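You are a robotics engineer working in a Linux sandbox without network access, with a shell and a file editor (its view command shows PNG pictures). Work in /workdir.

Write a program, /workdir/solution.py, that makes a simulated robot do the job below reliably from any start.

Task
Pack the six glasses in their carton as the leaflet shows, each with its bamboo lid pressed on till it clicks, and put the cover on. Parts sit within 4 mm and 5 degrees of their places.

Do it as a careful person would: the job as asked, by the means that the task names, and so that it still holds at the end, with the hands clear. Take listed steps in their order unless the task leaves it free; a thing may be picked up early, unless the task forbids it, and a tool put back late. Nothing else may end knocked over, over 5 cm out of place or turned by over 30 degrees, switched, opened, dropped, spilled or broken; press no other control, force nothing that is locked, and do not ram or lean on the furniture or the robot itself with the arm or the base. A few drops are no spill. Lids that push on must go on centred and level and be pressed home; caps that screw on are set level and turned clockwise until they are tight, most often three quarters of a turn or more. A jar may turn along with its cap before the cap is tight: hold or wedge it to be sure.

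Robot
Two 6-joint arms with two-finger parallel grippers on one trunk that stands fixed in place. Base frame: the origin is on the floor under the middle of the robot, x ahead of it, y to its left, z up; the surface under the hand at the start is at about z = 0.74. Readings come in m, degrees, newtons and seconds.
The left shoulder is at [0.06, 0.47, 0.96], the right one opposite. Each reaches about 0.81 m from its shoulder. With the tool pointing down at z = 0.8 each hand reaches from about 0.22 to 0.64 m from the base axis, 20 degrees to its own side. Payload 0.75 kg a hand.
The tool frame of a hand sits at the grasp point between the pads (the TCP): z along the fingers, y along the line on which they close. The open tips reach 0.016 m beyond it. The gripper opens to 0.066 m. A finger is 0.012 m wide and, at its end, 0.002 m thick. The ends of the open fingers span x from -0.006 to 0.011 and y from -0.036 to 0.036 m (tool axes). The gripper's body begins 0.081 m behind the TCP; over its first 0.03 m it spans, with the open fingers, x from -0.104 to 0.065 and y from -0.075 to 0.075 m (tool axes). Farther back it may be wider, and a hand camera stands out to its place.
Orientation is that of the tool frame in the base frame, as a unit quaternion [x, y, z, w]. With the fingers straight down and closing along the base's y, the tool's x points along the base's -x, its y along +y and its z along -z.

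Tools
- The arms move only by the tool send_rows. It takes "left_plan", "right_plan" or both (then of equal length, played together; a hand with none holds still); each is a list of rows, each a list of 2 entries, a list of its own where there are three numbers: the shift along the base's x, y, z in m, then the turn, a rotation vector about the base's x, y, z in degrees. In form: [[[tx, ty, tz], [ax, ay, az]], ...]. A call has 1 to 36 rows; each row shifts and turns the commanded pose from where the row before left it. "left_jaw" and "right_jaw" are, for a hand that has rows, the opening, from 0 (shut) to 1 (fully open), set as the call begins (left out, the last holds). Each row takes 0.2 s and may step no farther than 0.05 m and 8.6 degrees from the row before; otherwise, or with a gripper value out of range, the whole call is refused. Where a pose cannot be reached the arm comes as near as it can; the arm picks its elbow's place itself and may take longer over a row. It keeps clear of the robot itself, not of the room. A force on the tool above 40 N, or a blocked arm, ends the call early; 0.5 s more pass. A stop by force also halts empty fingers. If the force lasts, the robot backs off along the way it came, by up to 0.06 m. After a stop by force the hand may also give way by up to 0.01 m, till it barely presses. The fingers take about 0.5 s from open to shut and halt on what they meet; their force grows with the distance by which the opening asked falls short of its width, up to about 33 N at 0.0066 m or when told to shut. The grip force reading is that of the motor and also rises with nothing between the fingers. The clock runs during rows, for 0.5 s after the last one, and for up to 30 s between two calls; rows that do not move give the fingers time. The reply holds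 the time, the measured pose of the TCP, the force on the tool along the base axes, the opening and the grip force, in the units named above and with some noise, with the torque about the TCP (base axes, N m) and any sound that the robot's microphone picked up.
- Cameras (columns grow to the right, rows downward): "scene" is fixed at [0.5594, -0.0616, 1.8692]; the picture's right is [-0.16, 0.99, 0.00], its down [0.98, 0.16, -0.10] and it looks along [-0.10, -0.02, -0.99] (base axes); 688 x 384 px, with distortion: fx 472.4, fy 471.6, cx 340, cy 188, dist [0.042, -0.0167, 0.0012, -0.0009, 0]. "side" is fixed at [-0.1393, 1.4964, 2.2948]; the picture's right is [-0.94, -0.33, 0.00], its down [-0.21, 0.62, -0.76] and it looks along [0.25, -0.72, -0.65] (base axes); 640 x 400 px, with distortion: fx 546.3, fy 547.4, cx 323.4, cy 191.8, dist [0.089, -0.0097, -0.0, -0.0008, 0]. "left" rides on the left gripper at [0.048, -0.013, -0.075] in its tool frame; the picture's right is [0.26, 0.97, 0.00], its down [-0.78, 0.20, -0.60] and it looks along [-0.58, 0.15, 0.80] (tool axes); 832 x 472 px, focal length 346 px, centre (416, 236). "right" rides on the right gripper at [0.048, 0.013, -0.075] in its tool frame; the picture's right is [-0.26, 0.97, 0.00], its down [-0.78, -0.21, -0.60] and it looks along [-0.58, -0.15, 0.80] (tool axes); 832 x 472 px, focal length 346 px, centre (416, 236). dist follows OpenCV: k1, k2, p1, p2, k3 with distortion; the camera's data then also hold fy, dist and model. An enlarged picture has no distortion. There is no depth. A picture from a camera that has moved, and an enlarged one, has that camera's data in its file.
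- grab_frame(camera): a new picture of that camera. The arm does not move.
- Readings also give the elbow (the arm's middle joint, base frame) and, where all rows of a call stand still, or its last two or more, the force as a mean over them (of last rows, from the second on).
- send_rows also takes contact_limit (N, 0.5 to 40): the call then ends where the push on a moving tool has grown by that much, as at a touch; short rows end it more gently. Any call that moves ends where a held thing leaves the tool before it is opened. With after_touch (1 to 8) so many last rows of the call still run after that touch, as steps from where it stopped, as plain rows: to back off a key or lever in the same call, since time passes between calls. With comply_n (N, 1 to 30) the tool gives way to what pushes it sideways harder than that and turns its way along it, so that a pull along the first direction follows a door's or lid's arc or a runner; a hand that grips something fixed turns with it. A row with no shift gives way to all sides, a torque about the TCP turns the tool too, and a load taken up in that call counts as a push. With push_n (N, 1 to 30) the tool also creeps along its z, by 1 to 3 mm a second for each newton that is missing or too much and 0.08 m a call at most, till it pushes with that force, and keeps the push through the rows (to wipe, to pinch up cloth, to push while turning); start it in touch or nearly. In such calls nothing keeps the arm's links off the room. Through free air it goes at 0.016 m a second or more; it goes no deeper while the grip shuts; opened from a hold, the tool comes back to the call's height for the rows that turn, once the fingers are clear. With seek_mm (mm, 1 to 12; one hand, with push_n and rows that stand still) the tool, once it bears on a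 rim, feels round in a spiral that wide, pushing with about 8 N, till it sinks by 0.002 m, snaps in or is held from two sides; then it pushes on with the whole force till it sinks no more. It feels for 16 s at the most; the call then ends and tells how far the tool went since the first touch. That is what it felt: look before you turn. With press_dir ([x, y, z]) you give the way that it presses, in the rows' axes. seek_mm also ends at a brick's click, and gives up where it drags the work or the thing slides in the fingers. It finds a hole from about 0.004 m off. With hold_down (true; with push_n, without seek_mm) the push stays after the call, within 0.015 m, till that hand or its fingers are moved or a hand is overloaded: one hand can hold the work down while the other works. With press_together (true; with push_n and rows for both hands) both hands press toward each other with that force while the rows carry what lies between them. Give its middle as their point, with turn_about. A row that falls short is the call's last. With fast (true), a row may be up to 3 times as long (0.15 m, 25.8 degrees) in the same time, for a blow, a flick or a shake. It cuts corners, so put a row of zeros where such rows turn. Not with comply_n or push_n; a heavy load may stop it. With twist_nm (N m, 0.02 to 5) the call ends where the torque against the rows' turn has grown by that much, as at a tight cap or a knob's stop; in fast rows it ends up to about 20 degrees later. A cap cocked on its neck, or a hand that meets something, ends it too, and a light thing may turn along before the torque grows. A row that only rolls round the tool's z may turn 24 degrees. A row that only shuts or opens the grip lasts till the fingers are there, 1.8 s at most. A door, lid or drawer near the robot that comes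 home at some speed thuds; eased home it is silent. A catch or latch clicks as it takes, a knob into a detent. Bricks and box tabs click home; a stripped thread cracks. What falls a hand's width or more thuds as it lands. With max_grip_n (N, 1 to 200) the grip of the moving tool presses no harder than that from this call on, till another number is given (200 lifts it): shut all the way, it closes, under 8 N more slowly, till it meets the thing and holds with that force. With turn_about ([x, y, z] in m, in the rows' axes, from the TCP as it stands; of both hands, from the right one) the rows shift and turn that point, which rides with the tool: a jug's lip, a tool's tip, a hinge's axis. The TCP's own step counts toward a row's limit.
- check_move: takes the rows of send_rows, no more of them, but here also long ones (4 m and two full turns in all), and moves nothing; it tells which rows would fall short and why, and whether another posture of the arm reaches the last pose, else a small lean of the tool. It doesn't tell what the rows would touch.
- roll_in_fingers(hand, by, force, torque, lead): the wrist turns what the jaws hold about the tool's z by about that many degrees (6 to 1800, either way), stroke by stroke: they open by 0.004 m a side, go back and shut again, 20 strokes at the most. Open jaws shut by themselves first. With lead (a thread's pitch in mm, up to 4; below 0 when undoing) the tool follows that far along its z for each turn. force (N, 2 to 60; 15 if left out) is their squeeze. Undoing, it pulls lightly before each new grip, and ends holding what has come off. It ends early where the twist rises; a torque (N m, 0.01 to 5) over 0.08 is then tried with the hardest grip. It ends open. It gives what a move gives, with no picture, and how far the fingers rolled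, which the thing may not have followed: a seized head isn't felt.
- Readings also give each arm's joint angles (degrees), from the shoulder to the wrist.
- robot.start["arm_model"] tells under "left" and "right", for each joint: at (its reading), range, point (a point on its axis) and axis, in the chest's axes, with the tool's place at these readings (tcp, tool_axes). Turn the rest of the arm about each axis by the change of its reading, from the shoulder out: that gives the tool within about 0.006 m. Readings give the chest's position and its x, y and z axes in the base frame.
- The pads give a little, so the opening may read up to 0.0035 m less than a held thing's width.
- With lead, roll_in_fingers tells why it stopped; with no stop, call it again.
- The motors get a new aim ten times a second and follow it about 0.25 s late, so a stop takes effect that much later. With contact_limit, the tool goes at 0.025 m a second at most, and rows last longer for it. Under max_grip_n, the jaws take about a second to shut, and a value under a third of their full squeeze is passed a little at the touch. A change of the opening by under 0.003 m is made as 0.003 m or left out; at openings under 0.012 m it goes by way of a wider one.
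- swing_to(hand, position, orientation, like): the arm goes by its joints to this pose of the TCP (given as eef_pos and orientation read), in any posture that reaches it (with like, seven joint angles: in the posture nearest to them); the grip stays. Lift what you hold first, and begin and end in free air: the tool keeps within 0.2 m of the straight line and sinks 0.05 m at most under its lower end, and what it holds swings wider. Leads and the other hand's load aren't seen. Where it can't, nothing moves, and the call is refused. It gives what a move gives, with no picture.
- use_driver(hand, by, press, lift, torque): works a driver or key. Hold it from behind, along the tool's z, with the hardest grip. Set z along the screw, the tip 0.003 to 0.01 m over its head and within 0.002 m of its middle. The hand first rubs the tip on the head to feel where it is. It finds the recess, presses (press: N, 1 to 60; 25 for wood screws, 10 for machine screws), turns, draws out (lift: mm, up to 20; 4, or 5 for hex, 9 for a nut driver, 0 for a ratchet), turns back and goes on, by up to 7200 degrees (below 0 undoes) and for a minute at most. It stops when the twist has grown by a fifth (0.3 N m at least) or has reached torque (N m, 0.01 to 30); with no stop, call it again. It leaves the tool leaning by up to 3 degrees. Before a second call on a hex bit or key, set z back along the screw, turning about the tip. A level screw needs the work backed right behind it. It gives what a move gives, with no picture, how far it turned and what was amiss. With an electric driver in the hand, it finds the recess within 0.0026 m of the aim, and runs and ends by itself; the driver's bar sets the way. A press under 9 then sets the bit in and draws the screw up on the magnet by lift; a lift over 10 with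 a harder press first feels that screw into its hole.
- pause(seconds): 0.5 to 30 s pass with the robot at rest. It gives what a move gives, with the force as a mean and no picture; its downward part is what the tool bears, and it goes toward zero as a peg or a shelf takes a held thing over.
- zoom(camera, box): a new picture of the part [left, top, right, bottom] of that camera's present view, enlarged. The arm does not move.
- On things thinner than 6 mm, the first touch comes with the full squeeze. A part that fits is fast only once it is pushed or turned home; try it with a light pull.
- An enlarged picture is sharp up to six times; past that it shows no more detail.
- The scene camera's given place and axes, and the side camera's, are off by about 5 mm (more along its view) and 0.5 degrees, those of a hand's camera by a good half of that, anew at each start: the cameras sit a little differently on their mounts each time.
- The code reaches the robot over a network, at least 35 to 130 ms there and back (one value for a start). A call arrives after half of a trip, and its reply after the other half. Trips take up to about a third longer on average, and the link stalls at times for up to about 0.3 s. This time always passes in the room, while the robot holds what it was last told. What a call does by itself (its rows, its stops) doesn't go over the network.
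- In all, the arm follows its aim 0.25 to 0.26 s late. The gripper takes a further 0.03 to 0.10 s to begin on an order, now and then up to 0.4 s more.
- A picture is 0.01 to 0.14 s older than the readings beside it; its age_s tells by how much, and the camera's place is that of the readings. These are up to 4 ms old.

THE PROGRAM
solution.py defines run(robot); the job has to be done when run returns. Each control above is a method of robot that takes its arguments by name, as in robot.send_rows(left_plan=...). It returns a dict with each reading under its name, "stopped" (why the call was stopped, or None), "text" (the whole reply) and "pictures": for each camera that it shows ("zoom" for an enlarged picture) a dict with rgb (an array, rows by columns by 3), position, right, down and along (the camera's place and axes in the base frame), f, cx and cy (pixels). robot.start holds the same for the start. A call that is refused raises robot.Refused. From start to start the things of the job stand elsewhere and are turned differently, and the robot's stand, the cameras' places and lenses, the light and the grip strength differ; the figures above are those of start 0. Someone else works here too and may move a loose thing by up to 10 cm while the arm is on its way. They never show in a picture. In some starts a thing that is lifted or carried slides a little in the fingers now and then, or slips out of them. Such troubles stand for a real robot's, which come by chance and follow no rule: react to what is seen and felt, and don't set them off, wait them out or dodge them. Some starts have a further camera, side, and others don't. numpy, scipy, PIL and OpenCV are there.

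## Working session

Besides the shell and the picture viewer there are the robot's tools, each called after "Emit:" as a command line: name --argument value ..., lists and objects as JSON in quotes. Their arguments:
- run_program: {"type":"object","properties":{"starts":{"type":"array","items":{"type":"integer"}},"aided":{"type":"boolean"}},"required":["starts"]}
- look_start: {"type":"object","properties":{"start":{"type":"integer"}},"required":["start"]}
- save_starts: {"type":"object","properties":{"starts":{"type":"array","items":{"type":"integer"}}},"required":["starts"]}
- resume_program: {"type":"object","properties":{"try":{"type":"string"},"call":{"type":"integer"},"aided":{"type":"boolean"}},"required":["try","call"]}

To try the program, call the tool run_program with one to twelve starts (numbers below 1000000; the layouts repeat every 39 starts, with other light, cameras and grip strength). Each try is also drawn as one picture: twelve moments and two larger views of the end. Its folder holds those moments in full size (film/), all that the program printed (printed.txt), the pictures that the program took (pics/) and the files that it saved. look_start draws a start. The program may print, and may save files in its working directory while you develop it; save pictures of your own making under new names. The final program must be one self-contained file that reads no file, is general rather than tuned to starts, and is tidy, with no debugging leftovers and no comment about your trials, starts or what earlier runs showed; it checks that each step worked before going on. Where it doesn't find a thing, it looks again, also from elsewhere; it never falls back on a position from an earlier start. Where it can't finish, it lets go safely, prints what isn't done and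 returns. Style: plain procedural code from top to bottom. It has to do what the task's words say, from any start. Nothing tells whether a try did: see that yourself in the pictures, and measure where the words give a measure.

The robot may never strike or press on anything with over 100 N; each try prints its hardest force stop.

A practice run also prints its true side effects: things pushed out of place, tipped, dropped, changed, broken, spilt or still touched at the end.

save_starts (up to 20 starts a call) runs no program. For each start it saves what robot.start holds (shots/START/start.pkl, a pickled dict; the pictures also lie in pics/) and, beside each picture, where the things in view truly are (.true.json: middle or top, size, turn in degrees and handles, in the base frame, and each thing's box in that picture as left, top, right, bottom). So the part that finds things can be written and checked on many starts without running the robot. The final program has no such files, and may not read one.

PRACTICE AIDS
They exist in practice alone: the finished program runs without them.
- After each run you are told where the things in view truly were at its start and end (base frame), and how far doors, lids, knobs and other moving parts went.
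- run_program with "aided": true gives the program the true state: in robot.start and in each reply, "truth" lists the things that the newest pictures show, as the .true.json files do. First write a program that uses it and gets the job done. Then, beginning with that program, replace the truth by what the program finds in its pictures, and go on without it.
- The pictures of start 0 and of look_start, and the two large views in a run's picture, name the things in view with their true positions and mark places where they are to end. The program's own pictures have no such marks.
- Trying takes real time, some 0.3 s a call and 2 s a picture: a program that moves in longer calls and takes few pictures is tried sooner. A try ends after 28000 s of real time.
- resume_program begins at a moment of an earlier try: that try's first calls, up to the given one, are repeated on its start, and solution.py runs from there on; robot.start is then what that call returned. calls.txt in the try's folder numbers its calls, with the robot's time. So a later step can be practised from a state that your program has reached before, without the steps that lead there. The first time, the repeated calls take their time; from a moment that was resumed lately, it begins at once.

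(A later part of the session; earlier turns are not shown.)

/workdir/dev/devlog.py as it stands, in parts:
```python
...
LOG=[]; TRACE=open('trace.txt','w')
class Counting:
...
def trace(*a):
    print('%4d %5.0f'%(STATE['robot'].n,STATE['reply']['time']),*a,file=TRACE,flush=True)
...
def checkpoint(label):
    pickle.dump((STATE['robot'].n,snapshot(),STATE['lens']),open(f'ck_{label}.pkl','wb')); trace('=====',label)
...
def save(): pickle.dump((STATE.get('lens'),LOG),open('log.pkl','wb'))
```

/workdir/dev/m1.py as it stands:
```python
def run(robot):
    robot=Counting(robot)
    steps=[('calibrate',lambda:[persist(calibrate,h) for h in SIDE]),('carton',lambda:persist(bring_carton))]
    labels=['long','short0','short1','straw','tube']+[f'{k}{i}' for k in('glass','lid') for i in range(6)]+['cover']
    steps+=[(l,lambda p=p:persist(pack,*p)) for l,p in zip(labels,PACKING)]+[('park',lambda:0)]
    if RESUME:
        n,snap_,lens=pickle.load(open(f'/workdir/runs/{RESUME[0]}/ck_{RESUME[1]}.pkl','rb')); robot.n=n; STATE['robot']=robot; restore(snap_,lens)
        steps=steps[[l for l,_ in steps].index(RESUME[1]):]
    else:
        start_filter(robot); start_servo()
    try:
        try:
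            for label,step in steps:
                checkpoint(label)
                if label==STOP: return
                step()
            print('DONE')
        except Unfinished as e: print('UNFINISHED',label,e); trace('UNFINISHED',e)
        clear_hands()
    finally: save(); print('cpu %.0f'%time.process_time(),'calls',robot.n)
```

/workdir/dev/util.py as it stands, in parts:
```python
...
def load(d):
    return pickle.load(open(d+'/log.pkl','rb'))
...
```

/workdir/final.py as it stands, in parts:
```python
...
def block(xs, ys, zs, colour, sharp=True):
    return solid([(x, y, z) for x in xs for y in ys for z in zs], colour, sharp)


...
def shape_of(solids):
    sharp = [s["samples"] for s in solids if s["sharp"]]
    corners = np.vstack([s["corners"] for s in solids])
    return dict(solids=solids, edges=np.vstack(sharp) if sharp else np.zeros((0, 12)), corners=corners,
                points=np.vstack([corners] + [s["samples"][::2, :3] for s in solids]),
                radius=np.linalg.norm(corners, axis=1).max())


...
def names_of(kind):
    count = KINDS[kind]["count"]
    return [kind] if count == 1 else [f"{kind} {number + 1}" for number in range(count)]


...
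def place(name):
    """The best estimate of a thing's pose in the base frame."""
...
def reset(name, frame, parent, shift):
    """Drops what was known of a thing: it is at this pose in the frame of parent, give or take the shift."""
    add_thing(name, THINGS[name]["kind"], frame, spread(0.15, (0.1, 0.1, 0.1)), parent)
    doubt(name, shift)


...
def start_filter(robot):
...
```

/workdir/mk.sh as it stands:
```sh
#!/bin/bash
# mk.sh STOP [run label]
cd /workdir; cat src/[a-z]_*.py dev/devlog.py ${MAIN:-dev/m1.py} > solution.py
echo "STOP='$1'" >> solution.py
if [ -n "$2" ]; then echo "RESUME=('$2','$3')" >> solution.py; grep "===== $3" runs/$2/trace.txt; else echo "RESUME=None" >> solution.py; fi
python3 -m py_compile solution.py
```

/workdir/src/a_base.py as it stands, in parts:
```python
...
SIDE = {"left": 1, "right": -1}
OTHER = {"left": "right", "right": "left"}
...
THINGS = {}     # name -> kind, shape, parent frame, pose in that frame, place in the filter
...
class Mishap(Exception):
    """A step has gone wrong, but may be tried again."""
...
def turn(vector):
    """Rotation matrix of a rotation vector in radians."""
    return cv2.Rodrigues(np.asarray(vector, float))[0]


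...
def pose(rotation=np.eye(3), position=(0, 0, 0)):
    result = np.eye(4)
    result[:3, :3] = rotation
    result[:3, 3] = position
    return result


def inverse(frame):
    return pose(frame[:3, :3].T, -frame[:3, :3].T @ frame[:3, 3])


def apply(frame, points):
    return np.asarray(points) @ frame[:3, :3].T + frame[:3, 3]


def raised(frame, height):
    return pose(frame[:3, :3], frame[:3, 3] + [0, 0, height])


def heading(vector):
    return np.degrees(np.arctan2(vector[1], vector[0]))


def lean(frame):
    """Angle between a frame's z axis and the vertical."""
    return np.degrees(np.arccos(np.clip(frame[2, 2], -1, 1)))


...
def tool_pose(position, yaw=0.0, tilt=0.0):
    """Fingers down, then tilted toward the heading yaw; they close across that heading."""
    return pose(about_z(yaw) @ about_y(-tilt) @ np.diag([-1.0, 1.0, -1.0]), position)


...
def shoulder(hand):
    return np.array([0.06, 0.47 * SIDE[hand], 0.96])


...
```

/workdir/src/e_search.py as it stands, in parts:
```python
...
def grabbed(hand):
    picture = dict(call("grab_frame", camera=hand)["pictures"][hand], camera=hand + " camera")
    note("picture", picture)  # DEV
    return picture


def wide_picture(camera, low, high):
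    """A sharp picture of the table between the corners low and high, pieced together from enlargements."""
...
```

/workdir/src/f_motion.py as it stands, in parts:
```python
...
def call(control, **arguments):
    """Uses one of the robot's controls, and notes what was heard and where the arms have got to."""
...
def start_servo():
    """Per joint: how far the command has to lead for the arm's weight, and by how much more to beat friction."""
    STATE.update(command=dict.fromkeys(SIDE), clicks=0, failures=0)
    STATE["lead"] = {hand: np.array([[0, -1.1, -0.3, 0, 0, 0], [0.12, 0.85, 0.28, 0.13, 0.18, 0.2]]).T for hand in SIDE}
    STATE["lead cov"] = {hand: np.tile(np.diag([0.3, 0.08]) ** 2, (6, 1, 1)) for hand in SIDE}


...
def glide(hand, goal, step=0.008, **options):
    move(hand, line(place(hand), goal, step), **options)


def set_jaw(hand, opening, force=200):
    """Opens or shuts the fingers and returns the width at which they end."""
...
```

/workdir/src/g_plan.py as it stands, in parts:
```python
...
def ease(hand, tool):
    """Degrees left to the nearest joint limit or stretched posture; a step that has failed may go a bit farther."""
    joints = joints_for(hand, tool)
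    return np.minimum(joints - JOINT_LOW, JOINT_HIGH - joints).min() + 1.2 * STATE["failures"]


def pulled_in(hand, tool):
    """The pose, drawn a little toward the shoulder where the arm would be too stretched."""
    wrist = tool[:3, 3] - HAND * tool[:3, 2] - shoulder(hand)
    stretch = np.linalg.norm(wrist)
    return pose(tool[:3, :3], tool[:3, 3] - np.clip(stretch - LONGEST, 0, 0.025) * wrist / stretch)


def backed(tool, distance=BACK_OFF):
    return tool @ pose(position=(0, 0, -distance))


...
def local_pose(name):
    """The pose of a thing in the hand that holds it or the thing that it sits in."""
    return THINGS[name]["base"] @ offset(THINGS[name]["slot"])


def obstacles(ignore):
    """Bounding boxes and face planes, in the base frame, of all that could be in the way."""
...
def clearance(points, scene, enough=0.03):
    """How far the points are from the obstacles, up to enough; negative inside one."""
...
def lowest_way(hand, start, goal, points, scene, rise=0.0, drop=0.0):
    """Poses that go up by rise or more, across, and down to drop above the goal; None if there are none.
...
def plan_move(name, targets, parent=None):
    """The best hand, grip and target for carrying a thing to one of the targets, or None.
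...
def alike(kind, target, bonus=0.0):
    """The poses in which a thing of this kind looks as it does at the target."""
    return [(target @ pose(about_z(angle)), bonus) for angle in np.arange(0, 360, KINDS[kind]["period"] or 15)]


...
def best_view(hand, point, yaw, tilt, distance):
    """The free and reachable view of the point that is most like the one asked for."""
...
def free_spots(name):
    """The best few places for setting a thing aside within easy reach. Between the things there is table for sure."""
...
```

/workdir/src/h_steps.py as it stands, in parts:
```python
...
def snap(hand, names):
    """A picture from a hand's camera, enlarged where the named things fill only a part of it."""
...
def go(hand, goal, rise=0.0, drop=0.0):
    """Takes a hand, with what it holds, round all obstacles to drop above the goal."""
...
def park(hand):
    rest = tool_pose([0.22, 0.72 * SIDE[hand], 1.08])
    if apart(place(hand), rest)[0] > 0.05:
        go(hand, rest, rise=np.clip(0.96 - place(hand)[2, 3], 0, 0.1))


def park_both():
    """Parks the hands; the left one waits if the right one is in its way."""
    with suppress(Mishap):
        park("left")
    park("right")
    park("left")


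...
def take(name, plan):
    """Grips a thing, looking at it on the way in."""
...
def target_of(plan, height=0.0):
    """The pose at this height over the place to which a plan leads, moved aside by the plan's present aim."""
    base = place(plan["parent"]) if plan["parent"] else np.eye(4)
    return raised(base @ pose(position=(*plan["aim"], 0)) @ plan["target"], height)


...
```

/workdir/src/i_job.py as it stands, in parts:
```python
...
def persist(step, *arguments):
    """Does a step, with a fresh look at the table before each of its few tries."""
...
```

View /workdir/v/a.png

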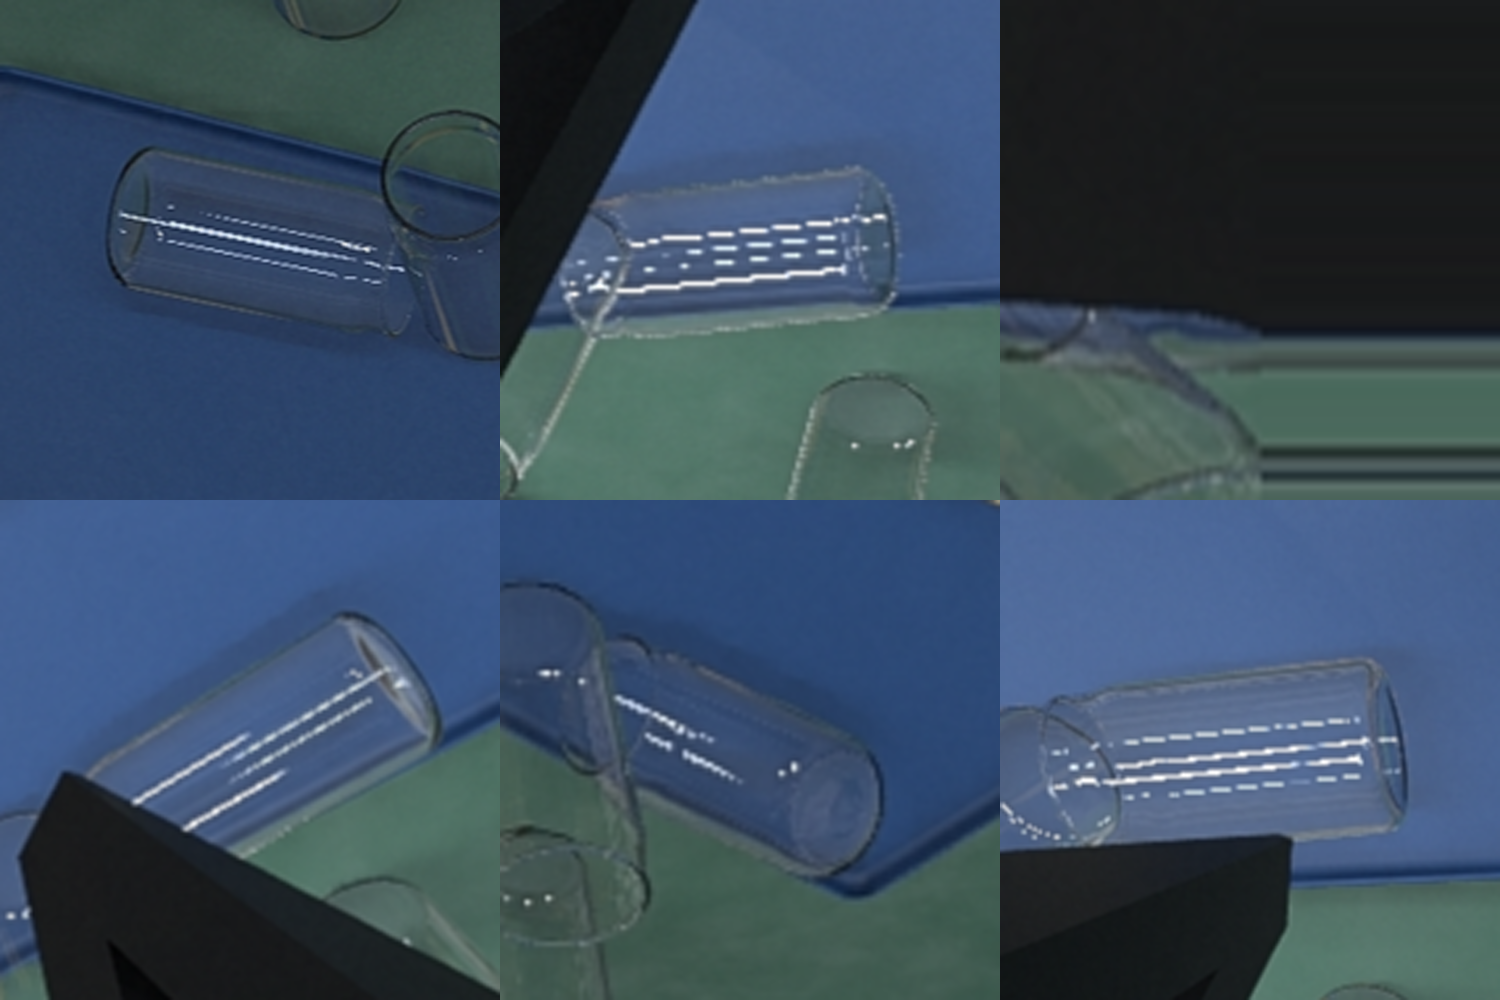

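```bash
cd /workdir; python3 - <<'E'
import json,glob
f=glob.glob('shots/0/pics/*scene*.true.json')[0]; t=json.load(open(f)); t=t if isinstance(t,list) else t.get('things',t); print([x for x in t if 'glass' in x['name']][0])
E
cat dev/m4.py | head -30
cat > dev/m5.py <<'E'
def drop(name,rng,height=None):
    kind=THINGS[name]['kind']
    spots=free_spots(name)
    plan=plan_move(name,[o for s in spots[:4] for o in alike(kind,s)[::3]])
    if plan is None: return False
    hand=plan['hand']; park(OTHER[hand]); take(name,plan)
    glide(hand,pulled_in(hand,raised(place(hand),0.035)))
    a=rng.uniform(0,2*np.pi)
    for tip in (30,25,20,10,0):
        goal=raised(target_of(plan),height or 0.05)
        goal=pose(turn(np.radians(tip)*np.array([np.cos(a),np.sin(a),0]))@goal[:3,:3],goal[:3,3])@inverse(local_pose(name))
        if ease(hand,goal)>2: break
    go(hand,goal)
    THINGS[name].update(parent=None,known=False)
    set_jaw(hand,0.066); glide(hand,backed(place(hand),0.05))
    go(hand,tool_pose([0.22,0.72*SIDE[hand],1.08]),rise=0.08)
    return True
def run(robot):
    class Keep(Counting):
        def __getattr__(s,k):
            f=Counting.__getattr__(s,k)
            def g(**a):
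                r=f(**a)
                if 'truth' in r and k in('zoom','grab_frame'): LOG.append(('truth',s.n,r['truth']))
                return r
            return g
    robot=Keep(robot); start_filter(robot); start_servo()
    rng=np.random.default_rng(int(abs(robot.start['left_eef_pos'][0])*1e5))
    try:
        persist(calibrate,'left'); persist(calibrate,'right')
        for name in sorted(names_of('glass'),key=lambda n:place(n)[0,3])[:2]+['brush tube']:
            try: drop(name,rng)
            except Mishap as e: trace('MISHAP',e)
        park_both(); checkpoint('dropped')
        wide_picture('scene',(0.2,-0.7),(0.85,0.62))
        T=call('grab_frame',camera='scene')['truth']
        for t in T:
            if t['name'] in('small can glass','brush tube') and t['centre'][2]<0.785:
                print(t); P=np.array(t['centre']); hand='left' if P[1]>-0.05 else 'right'
                for swing,tilt,dist in ((0,0,0.25),(50,10,0.25),(-50,10,0.25)):
                    try: go(hand,best_view(hand,P,heading(P-shoulder(hand))+swing,tilt,dist),rise=0.0); grabbed(hand)
                    except Mishap as e: trace('MISHAP',e)
                park(hand)
    finally: save()
E
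MAIN=dev/m5.py ./mk.sh none
```

```text
{'name': 'small can glass', 'centre': [0.461, 0.271, 0.801], 'size': [0.056, 0.056, 0.112], 'yaw': 90.0, 'tilt': 0, 'foot_top_z': [0.745, 0.857], 'box': [478, 208, 518, 235]}
def run(robot):
    d,n=CASE
    robot=Counting(robot,n); lens,L=pickle.load(open(f'/workdir/runs/{d}/log.pkl','rb'))
    STATE['robot']=robot; restore([e for e in L if e[0]=='pic' and e[1]<=n][-1][3],lens); del L
    take_readings(robot.start); STATE['command']=dict.fromkeys(SIDE)
    J=lambda t:print(t,*[STATE['reply'][h+'_joint angles'] for h in SIDE],*[STATE['reply'][h+'_eef_pos'] for h in SIDE])
    exec(EXP,{**globals(),**locals()})
```

Emit:
run_program --starts '[0,3,8,12,19,26,30,37]' --aided true

```text
start 0: the program ran to its end; ended at 191 s after 94 calls; force stops 0; side effects: none; picture: runs/034_start0/film.png
truly, at the start (base frame, m): six-cell carton middle [0.476, -0.124, 0.779], turned -177.0 degrees; small can glass middle [0.461, 0.271, 0.801], turned 90.0 degrees; small can glass middle [0.462, 0.176, 0.801], turned 130.0 degrees; small can glass middle [0.462, 0.081, 0.801], turned 170.0 degrees; small can glass middle [0.547, 0.271, 0.801], turned -150.0 degrees; small can glass middle [0.721, 0.109, 0.796], turned -178.0 degrees; small can glass middle [0.548, 0.081, 0.801], turned -70.0 degrees; long divider middle [0.385, -0.435, 0.785], turned -90.0 degrees; short divider middle [0.347, -0.435, 0.785], turned -90.0 degrees; short divider middle [0.309, -0.435, 0.785], turned -90.0 degrees; straw box middle [0.51, -0.582, 0.795], turned 0.0 degrees; brush tube middle [0.35, -0.575, 0.801], turned 90.0 degrees; carton cover middle [0.51, -0.43, 0.796], turned -90.0 degrees; small bamboo lid middle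 [0.375, 0.27, 0.753], turned 90.0 degrees; small bamboo lid middle [0.376, 0.175, 0.753], turned 145.0 degrees; small bamboo lid middle [0.376, 0.08, 0.753], turned -160.0 degrees
truly, at the end (base frame, m): six-cell carton middle [0.476, -0.124, 0.779], turned -177.0 degrees; small can glass middle [0.549, 0.18, 0.801], turned 1.0 degrees; small can glass middle [0.458, 0.277, 0.801], turned 176.0 degrees; small can glass middle [0.462, 0.081, 0.801], turned 170.0 degrees; small can glass middle [0.547, 0.271, 0.801], turned -150.0 degrees; small can glass middle [0.721, 0.109, 0.796], turned -178.0 degrees; small can glass middle [0.548, 0.081, 0.801], turned -70.0 degrees; long divider middle [0.385, -0.435, 0.785], turned -90.0 degrees; short divider middle [0.347, -0.435, 0.785], turned -90.0 degrees; short divider middle [0.309, -0.435, 0.785], turned -90.0 degrees; straw box middle [0.51, -0.582, 0.795], turned 0.0 degrees; brush tube middle [0.48, -0.706, 0.751], turned 86.0 degrees; carton cover middle [0.51, -0.43, 0.796], turned -90.0 degrees; small bamboo lid middle [0.375, 0.27, 0.753], turned 90.0 degrees; small bamboo lid middle [0.376, 0.175, 0.753], turned 145.0 degrees; small bamboo lid middle [0.376, 0.08, 0.753], turned -160.0 degrees
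{'name': 'brush tube', 'centre': [0.48, -0.706, 0.751], 'size': [0.021, 0.021, 0.112], 'yaw': 86.0, 'tilt': 90, 'foot_top_z': [0.739, 0.763]}

start 3: the program ran to its end; ended at 225 s after 109 calls; force stops 0; side effects: none; picture: runs/034_start3/film.png
truly, at the start (base frame, m): six-cell carton middle [0.469, 0.042, 0.779], turned 33.0 degrees; small can glass middle [0.472, 0.436, 0.801], turned 90.0 degrees; small can glass middle [0.485, 0.335, 0.801], turned 48.0 degrees; small can glass middle [0.474, 0.246, 0.801], turned 170.0 degrees; small can glass middle [0.558, 0.436, 0.801], turned -150.0 degrees; small can glass middle [0.678, 0.277, 0.796], turned 23.0 degrees; small can glass middle [0.56, 0.246, 0.801], turned -70.0 degrees; long divider middle [0.385, -0.235, 0.785], turned -90.0 degrees; short divider middle [0.347, -0.235, 0.785], turned -90.0 degrees; short divider middle [0.309, -0.235, 0.785], turned -90.0 degrees; straw box middle [0.51, -0.382, 0.795], turned 0.0 degrees; brush tube middle [0.35, -0.375, 0.801], turned 90.0 degrees; carton cover middle [0.51, -0.23, 0.796], turned -90.0 degrees; small bamboo lid middle [0.386, 0.435, 0.753], turned 90.0 degrees; small bamboo lid middle [0.387, 0.34, 0.753], turned 145.0 degrees; small bamboo lid middle [0.388, 0.245, 0.753], turned -160.0 degrees
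truly, at the end (base frame, m): six-cell carton middle [0.469, 0.042, 0.779], turned 33.0 degrees; small can glass middle [0.559, 0.344, 0.801], turned -46.0 degrees; small can glass middle [0.485, 0.335, 0.801], turned 48.0 degrees; small can glass middle [0.435, 0.359, 0.783], turned 166.0 degrees; small can glass middle [0.558, 0.436, 0.801], turned -149.0 degrees; small can glass middle [0.678, 0.277, 0.796], turned 23.0 degrees; small can glass middle [0.56, 0.246, 0.801], turned -70.0 degrees; long divider middle [0.385, -0.235, 0.785], turned -90.0 degrees; short divider middle [0.347, -0.235, 0.785], turned -90.0 degrees; short divider middle [0.309, -0.235, 0.785], turned -90.0 degrees; straw box middle [0.51, -0.382, 0.795], turned 0.0 degrees; brush tube middle [0.584, -0.513, 0.751], turned -47.0 degrees; carton cover middle [0.51, -0.23, 0.796], turned -90.0 degrees; small bamboo lid middle [0.386, 0.435, 0.753], turned 90.0 degrees; small bamboo lid middle [0.387, 0.34, 0.753], turned 145.0 degrees; small bamboo lid middle [0.388, 0.245, 0.753], turned -160.0 degrees
{'name': 'small can glass', 'centre': [0.435, 0.359, 0.783], 'size': [0.056, 0.056, 0.112], 'yaw': 166.0, 'tilt': 77, 'foot_top_z': [0.733, 0.833]}
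{'name': 'brush tube', 'centre': [0.584, -0.513, 0.751], 'size': [0.021, 0.021, 0.112], 'yaw': -47.0, 'tilt': 90, 'foot_top_z': [0.739, 0.762]}

start 8: the program ran to its end; ended at 197 s after 93 calls; force stops 0; side effects: none; picture: runs/034_start8/film.png
truly, at the start (base frame, m): six-cell carton middle [0.486, -0.075, 0.779], turned -174.0 degrees; small can glass middle [0.52, 0.389, 0.801], turned 89.0 degrees; small can glass middle [0.519, 0.294, 0.801], turned 129.0 degrees; small can glass middle [0.519, 0.199, 0.801], turned 169.0 degrees; small can glass middle [0.606, 0.388, 0.801], turned -151.0 degrees; small can glass middle [0.605, 0.293, 0.801], turned -111.0 degrees; small can glass middle [0.605, 0.198, 0.801], turned -71.0 degrees; long divider middle [0.437, -0.333, 0.785], turned -91.0 degrees; short divider middle [0.399, -0.333, 0.785], turned -91.0 degrees; short divider middle [0.361, -0.332, 0.785], turned -91.0 degrees; straw box middle [0.56, -0.482, 0.795], turned -1.0 degrees; brush tube middle [0.4, -0.473, 0.801], turned 89.0 degrees; carton cover middle [0.562, -0.33, 0.796], turned -91.0 degrees; small bamboo lid middle [0.434, 0.39, 0.753], turned 89.0 degrees; small bamboo lid middle [0.433, 0.295, 0.753], turned 144.0 degrees; small bamboo lid middle [0.433, 0.2, 0.753], turned -161.0 degrees
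truly, at the end (base frame, m): six-cell carton middle [0.486, -0.075, 0.779], turned -174.0 degrees; small can glass middle [0.517, 0.342, 0.801], turned 89.0 degrees; small can glass middle [0.584, 0.087, 0.796], turned 174.0 degrees; small can glass middle [0.519, 0.199, 0.801], turned 169.0 degrees; small can glass middle [0.606, 0.388, 0.801], turned -151.0 degrees; small can glass middle [0.605, 0.293, 0.801], turned -111.0 degrees; small can glass middle [0.605, 0.198, 0.801], turned -71.0 degrees; long divider middle [0.437, -0.333, 0.785], turned -91.0 degrees; short divider middle [0.399, -0.333, 0.785], turned -91.0 degrees; short divider middle [0.361, -0.332, 0.785], turned -91.0 degrees; straw box middle [0.56, -0.482, 0.795], turned -1.0 degrees; brush tube middle [0.343, -0.236, 0.761], turned -4.0 degrees; carton cover middle [0.562, -0.33, 0.796], turned -91.0 degrees; small bamboo lid middle [0.434, 0.39, 0.753], turned 89.0 degrees; small bamboo lid middle [0.433, 0.295, 0.753], turned 144.0 degrees; small bamboo lid middle [0.433, 0.2, 0.753], turned -161.0 degrees
{'name': 'brush tube', 'centre': [0.343, -0.236, 0.761], 'size': [0.021, 0.021, 0.112], 'yaw': -4.0, 'tilt': 96, 'foot_top_z': [0.741, 0.782]}

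start 12: the program ran to its end; ended at 200 s after 94 calls; force stops 0; side effects: none; picture: runs/034_start12/film.png
truly, at the start (base frame, m): six-cell carton middle [0.475, -0.076, 0.779], turned -160.0 degrees; small can glass middle [0.477, 0.334, 0.801], turned 92.0 degrees; small can glass middle [0.48, 0.239, 0.801], turned 132.0 degrees; small can glass middle [0.483, 0.144, 0.801], turned 172.0 degrees; small can glass middle [0.563, 0.337, 0.801], turned -148.0 degrees; small can glass middle [0.693, 0.214, 0.796], turned -157.0 degrees; small can glass middle [0.569, 0.147, 0.801], turned -68.0 degrees; long divider middle [0.385, -0.335, 0.785], turned -90.0 degrees; short divider middle [0.347, -0.335, 0.785], turned -90.0 degrees; short divider middle [0.309, -0.335, 0.785], turned -90.0 degrees; straw box middle [0.51, -0.482, 0.795], turned 0.0 degrees; brush tube middle [0.35, -0.475, 0.801], turned 90.0 degrees; carton cover middle [0.51, -0.33, 0.796], turned -90.0 degrees; small bamboo lid middle [0.391, 0.332, 0.753], turned 92.0 degrees; small bamboo lid middle [0.394, 0.237, 0.753], turned 147.0 degrees; small bamboo lid middle [0.397, 0.142, 0.753], turned -158.0 degrees
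truly, at the end (base frame, m): six-cell carton middle [0.475, -0.076, 0.779], turned -160.0 degrees; small can glass middle [0.561, 0.247, 0.801], turned 3.0 degrees; small can glass middle [0.461, 0.328, 0.805], turned 134.0 degrees; small can glass middle [0.483, 0.144, 0.801], turned 172.0 degrees; small can glass middle [0.563, 0.337, 0.801], turned -148.0 degrees; small can glass middle [0.693, 0.214, 0.796], turned -157.0 degrees; small can glass middle [0.569, 0.147, 0.801], turned -68.0 degrees; long divider middle [0.385, -0.335, 0.785], turned -90.0 degrees; short divider middle [0.347, -0.335, 0.785], turned -90.0 degrees; short divider middle [0.309, -0.335, 0.785], turned -90.0 degrees; straw box middle [0.51, -0.482, 0.795], turned 0.0 degrees; brush tube middle [0.39, -0.186, 0.759], turned 36.0 degrees; carton cover middle [0.51, -0.33, 0.796], turned -90.0 degrees; small bamboo lid middle [0.391, 0.332, 0.753], turned 92.0 degrees; small bamboo lid middle [0.394, 0.237, 0.753], turned 147.0 degrees; small bamboo lid middle [0.397, 0.142, 0.753], turned -158.0 degrees
{'name': 'brush tube', 'centre': [0.39, -0.186, 0.759], 'size': [0.021, 0.021, 0.112], 'yaw': 36.0, 'tilt': 81, 'foot_top_z': [0.736, 0.781]}

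start 19: the program ran to its end; ended at 222 s after 99 calls; force stops 0; side effects: six glass is still touched; picture: runs/034_start19/film.png
truly, at the start (base frame, m): six-cell carton middle [0.496, -0.106, 0.779], turned 173.0 degrees; small can glass middle [0.468, 0.285, 0.801], turned 91.0 degrees; small can glass middle [0.469, 0.19, 0.801], turned 131.0 degrees; small can glass middle [0.47, 0.095, 0.801], turned 171.0 degrees; small can glass middle [0.554, 0.285, 0.801], turned -149.0 degrees; small can glass middle [0.734, 0.153, 0.796], turned 9.0 degrees; small can glass middle [0.562, 0.139, 0.801], turned -179.0 degrees; long divider middle [0.385, -0.385, 0.785], turned -90.0 degrees; short divider middle [0.347, -0.385, 0.785], turned -90.0 degrees; short divider middle [0.309, -0.385, 0.785], turned -90.0 degrees; straw box middle [0.51, -0.532, 0.795], turned 0.0 degrees; brush tube middle [0.35, -0.525, 0.801], turned 90.0 degrees; carton cover middle [0.51, -0.38, 0.796], turned -90.0 degrees; small bamboo lid middle [0.382, 0.284, 0.753], turned 91.0 degrees; small bamboo lid middle [0.383, 0.189, 0.753], turned 146.0 degrees; small bamboo lid middle [0.384, 0.094, 0.753], turned -159.0 degrees
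truly, at the end (base frame, m): six-cell carton middle [0.496, -0.106, 0.779], turned 173.0 degrees; small can glass middle [0.58, 0.229, 0.779], turned 104.0 degrees; small can glass middle [0.469, 0.189, 0.801], turned 130.0 degrees; small can glass middle [0.184, 0.72, 1.053], turned -132.0 degrees; small can glass middle [0.554, 0.286, 0.801], turned -153.0 degrees; small can glass middle [0.734, 0.153, 0.796], turned 9.0 degrees; small can glass middle [0.562, 0.139, 0.801], turned -179.0 degrees; long divider middle [0.384, -0.385, 0.785], turned -90.0 degrees; short divider middle [0.347, -0.385, 0.785], turned -90.0 degrees; short divider middle [0.309, -0.385, 0.785], turned -90.0 degrees; straw box middle [0.51, -0.532, 0.795], turned 0.0 degrees; brush tube middle [0.409, -0.282, 0.762], turned 2.0 degrees; carton cover middle [0.51, -0.38, 0.796], turned -90.0 degrees; small bamboo lid middle [0.382, 0.284, 0.753], turned 91.0 degrees; small bamboo lid middle [0.383, 0.189, 0.753], turned 146.0 degrees; small bamboo lid middle [0.384, 0.094, 0.753], turned -159.0 degrees
{'name': 'small can glass', 'centre': [0.581, 0.23, 0.779], 'size': [0.056, 0.056, 0.112], 'yaw': 103.0, 'tilt': 99, 'foot_top_z': [0.732, 0.826]}
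{'name': 'brush tube', 'centre': [0.409, -0.282, 0.762], 'size': [0.021, 0.021, 0.112], 'yaw': 2.0, 'tilt': 97, 'foot_top_z': [0.741, 0.783]}

start 26: the program ran to its end; ended at 196 s after 101 calls; force stops 0; side effects: none; picture: runs/034_start26/film.png
truly, at the start (base frame, m): six-cell carton middle [0.486, -0.076, 0.779], turned -10.0 degrees; small can glass middle [0.525, 0.313, 0.801], turned 88.0 degrees; small can glass middle [0.523, 0.218, 0.801], turned 128.0 degrees; small can glass middle [0.52, 0.123, 0.801], turned 168.0 degrees; small can glass middle [0.611, 0.311, 0.801], turned -152.0 degrees; small can glass middle [0.609, 0.216, 0.801], turned -112.0 degrees; small can glass middle [0.606, 0.121, 0.801], turned -72.0 degrees; long divider middle [0.437, -0.325, 0.785], turned -93.0 degrees; short divider middle [0.399, -0.324, 0.785], turned -93.0 degrees; short divider middle [0.361, -0.322, 0.785], turned -93.0 degrees; straw box middle [0.555, -0.478, 0.795], turned -3.0 degrees; brush tube middle [0.395, -0.464, 0.801], turned 87.0 degrees; carton cover middle [0.562, -0.326, 0.796], turned -93.0 degrees; small bamboo lid middle [0.439, 0.315, 0.753], turned 88.0 degrees; small bamboo lid middle [0.437, 0.22, 0.753], turned 143.0 degrees; small bamboo lid middle [0.434, 0.125, 0.753], turned -162.0 degrees
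truly, at the end (base frame, m): six-cell carton middle [0.486, -0.076, 0.779], turned -10.0 degrees; small can glass middle [0.525, 0.313, 0.801], turned 88.0 degrees; small can glass middle [0.55, 0.166, 0.803], turned 126.0 degrees; small can glass middle [0.692, 0.262, 0.796], turned -144.0 degrees; small can glass middle [0.611, 0.311, 0.801], turned -152.0 degrees; small can glass middle [0.609, 0.216, 0.801], turned -111.0 degrees; small can glass middle [0.606, 0.121, 0.801], turned -72.0 degrees; long divider middle [0.437, -0.325, 0.785], turned -93.0 degrees; short divider middle [0.399, -0.324, 0.785], turned -93.0 degrees; short divider middle [0.361, -0.322, 0.785], turned -93.0 degrees; straw box middle [0.555, -0.478, 0.795], turned -3.0 degrees; brush tube middle [0.38, -0.493, 0.755], turned -92.0 degrees; carton cover middle [0.562, -0.326, 0.796], turned -93.0 degrees; small bamboo lid middle [0.439, 0.315, 0.753], turned 88.0 degrees; small bamboo lid middle [0.437, 0.22, 0.753], turned 143.0 degrees; small bamboo lid middle [0.434, 0.125, 0.753], turned -162.0 degrees
{'name': 'brush tube', 'centre': [0.38, -0.493, 0.755], 'size': [0.021, 0.021, 0.112], 'yaw': -92.0, 'tilt': 90, 'foot_top_z': [0.741, 0.77]}

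start 30: the program ran to its end; ended at 198 s after 95 calls; force stops 0; side effects: none; picture: runs/034_start30/film.png
truly, at the start (base frame, m): six-cell carton middle [0.383, -0.035, 0.779], turned -156.0 degrees; small can glass middle [0.482, 0.368, 0.801], turned 89.0 degrees; small can glass middle [0.481, 0.273, 0.801], turned 129.0 degrees; small can glass middle [0.48, 0.178, 0.801], turned 169.0 degrees; small can glass middle [0.568, 0.367, 0.801], turned -151.0 degrees; small can glass middle [0.722, 0.261, 0.796], turned -104.0 degrees; small can glass middle [0.571, 0.15, 0.801], turned 22.0 degrees; long divider middle [0.385, -0.335, 0.785], turned -90.0 degrees; short divider middle [0.347, -0.335, 0.785], turned -90.0 degrees; short divider middle [0.309, -0.335, 0.785], turned -90.0 degrees; straw box middle [0.51, -0.482, 0.795], turned 0.0 degrees; brush tube middle [0.35, -0.475, 0.801], turned 90.0 degrees; carton cover middle [0.51, -0.33, 0.796], turned -90.0 degrees; small bamboo lid middle [0.396, 0.369, 0.753], turned 89.0 degrees; small bamboo lid middle [0.395, 0.274, 0.753], turned 144.0 degrees; small bamboo lid middle [0.386, 0.191, 0.753], turned 95.0 degrees
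truly, at the end (base frame, m): six-cell carton middle [0.383, -0.035, 0.779], turned -156.0 degrees; small can glass middle [0.476, 0.164, 0.801], turned 1.0 degrees; small can glass middle [0.481, 0.273, 0.801], turned 129.0 degrees; small can glass middle [0.517, 0.202, 0.801], turned 166.0 degrees; small can glass middle [0.568, 0.367, 0.801], turned -151.0 degrees; small can glass middle [0.722, 0.261, 0.796], turned -104.0 degrees; small can glass middle [0.571, 0.15, 0.801], turned 22.0 degrees; long divider middle [0.385, -0.335, 0.785], turned -90.0 degrees; short divider middle [0.348, -0.339, 0.785], turned -90.0 degrees; short divider middle [0.309, -0.335, 0.785], turned -90.0 degrees; straw box middle [0.51, -0.482, 0.795], turned 0.0 degrees; brush tube middle [0.37, -0.235, 0.761], turned -47.0 degrees; carton cover middle [0.51, -0.33, 0.796], turned -90.0 degrees; small bamboo lid middle [0.396, 0.369, 0.753], turned 89.0 degrees; small bamboo lid middle [0.395, 0.274, 0.753], turned 144.0 degrees; small bamboo lid middle [0.386, 0.191, 0.753], turned 95.0 degrees
{'name': 'brush tube', 'centre': [0.37, -0.235, 0.761], 'size': [0.021, 0.021, 0.112], 'yaw': -47.0, 'tilt': 96, 'foot_top_z': [0.741, 0.782]}

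start 37: the program ran to its end; ended at 196 s after 101 calls; force stops 0; side effects: none; picture: runs/034_start37/film.png
truly, at the start (base frame, m): six-cell carton middle [0.433, -0.015, 0.779], turned 25.0 degrees; small can glass middle [0.536, 0.386, 0.801], turned 85.0 degrees; small can glass middle [0.528, 0.291, 0.801], turned 125.0 degrees; small can glass middle [0.52, 0.197, 0.801], turned 165.0 degrees; small can glass middle [0.622, 0.379, 0.801], turned -155.0 degrees; small can glass middle [0.614, 0.284, 0.801], turned -115.0 degrees; small can glass middle [0.606, 0.189, 0.801], turned -75.0 degrees; long divider middle [0.435, -0.285, 0.785], turned -90.0 degrees; short divider middle [0.397, -0.285, 0.785], turned -90.0 degrees; short divider middle [0.359, -0.285, 0.785], turned -90.0 degrees; straw box middle [0.56, -0.432, 0.795], turned 0.0 degrees; brush tube middle [0.4, -0.425, 0.801], turned 90.0 degrees; carton cover middle [0.56, -0.28, 0.796], turned -90.0 degrees; small bamboo lid middle [0.451, 0.393, 0.753], turned 85.0 degrees; small bamboo lid middle [0.443, 0.299, 0.753], turned 140.0 degrees; small bamboo lid middle [0.434, 0.204, 0.753], turned -165.0 degrees
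truly, at the end (base frame, m): six-cell carton middle [0.433, -0.015, 0.779], turned 25.0 degrees; small can glass middle [0.536, 0.386, 0.801], turned 85.0 degrees; small can glass middle [0.501, 0.257, 0.805], turned 123.0 degrees; small can glass middle [0.608, 0.062, 0.796], turned 76.0 degrees; small can glass middle [0.622, 0.379, 0.801], turned -155.0 degrees; small can glass middle [0.614, 0.284, 0.801], turned -115.0 degrees; small can glass middle [0.606, 0.189, 0.801], turned -75.0 degrees; long divider middle [0.435, -0.285, 0.785], turned -90.0 degrees; short divider middle [0.397, -0.285, 0.785], turned -90.0 degrees; short divider middle [0.359, -0.285, 0.785], turned -90.0 degrees; straw box middle [0.56, -0.432, 0.795], turned 0.0 degrees; brush tube middle [0.456, -0.493, 0.76], turned -37.0 degrees; carton cover middle [0.56, -0.28, 0.796], turned -90.0 degrees; small bamboo lid middle [0.451, 0.393, 0.753], turned 85.0 degrees; small bamboo lid middle [0.443, 0.299, 0.753], turned 140.0 degrees; small bamboo lid middle [0.434, 0.204, 0.753], turned -165.0 degrees
{'name': 'brush tube', 'centre': [0.456, -0.493, 0.76], 'size': [0.021, 0.021, 0.112], 'yaw': -37.0, 'tilt': 100, 'foot_top_z': [0.738, 0.782]}
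```

```bash
cd /workdir; python3 - <<'E'
s=open('dev/m5.py').read(); i=s.index('def run')
s='''def drop(name,rng,height=0.03):
    kind=THINGS[name]['kind']
    spots=free_spots(name)
    plan=plan_move(name,[o for s in spots[:4] for o in alike(kind,s)[::3]])
    if plan is None: return False
    hand=plan['hand']; park(OTHER[hand]); take(name,plan)
    glide(hand,pulled_in(hand,raised(place(hand),0.035)))
    points=np.vstack([THINGS[hand]['shape']['points'],apply(local_pose(name),THINGS[name]['shape']['points'])]); scene=obstacles({name,hand})
    for _ in range(300):
        sp=spots[rng.integers(len(spots))][:3,3]
        tool=tool_pose(sp+[0,0,0.07+0.0004*_],rng.uniform(-180,180),plan['tilt']+rng.choice([-1,1])*rng.uniform(48,60))
        tool=pose(position=np.r_[sp[:2]-apply(tool@local_pose(name),(0,0,0.056))[:2],0])@tool
        if ease(hand,tool)>8 and ease(hand,backed(tool))>3 and clearance(apply(tool,points),scene)>0.012 and lowest_way(hand,place(hand),tool,points,scene): break
    else: raise Mishap('no drop pose')
    go(hand,tool); trace('DROP',name,place(name)[:3,3],'axis',heading(place(name)[:3,2]),lean(place(name)))
    THINGS[name].update(parent=None,known=False)
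    set_jaw(hand,0.066); glide(hand,backed(place(hand),0.05))
    go(hand,tool_pose([0.22,0.72*SIDE[hand],1.08]),rise=0.08)
    return True
'''+s[i:]
s=s.replace("[:2]+['brush tube']","[:3]").replace("print(t); ","trace('TRUE',t['centre'],t['tilt']); ")
s=s.replace("grabbed(hand)\n","grabbed(hand); reset('glass 1',pose(position=P-[0,0,0.056]),None,1); THINGS['glass 1']['known']=False; THINGS['glass 1']['shape']=shape_of([block((-70,70),(-70,70),(26,86),None)]); snap(hand,['glass 1'])\n")
open('dev/m5.py','w').write(s)
E
MAIN=dev/m5.py ./mk.sh none
```

```text
(no output)
```

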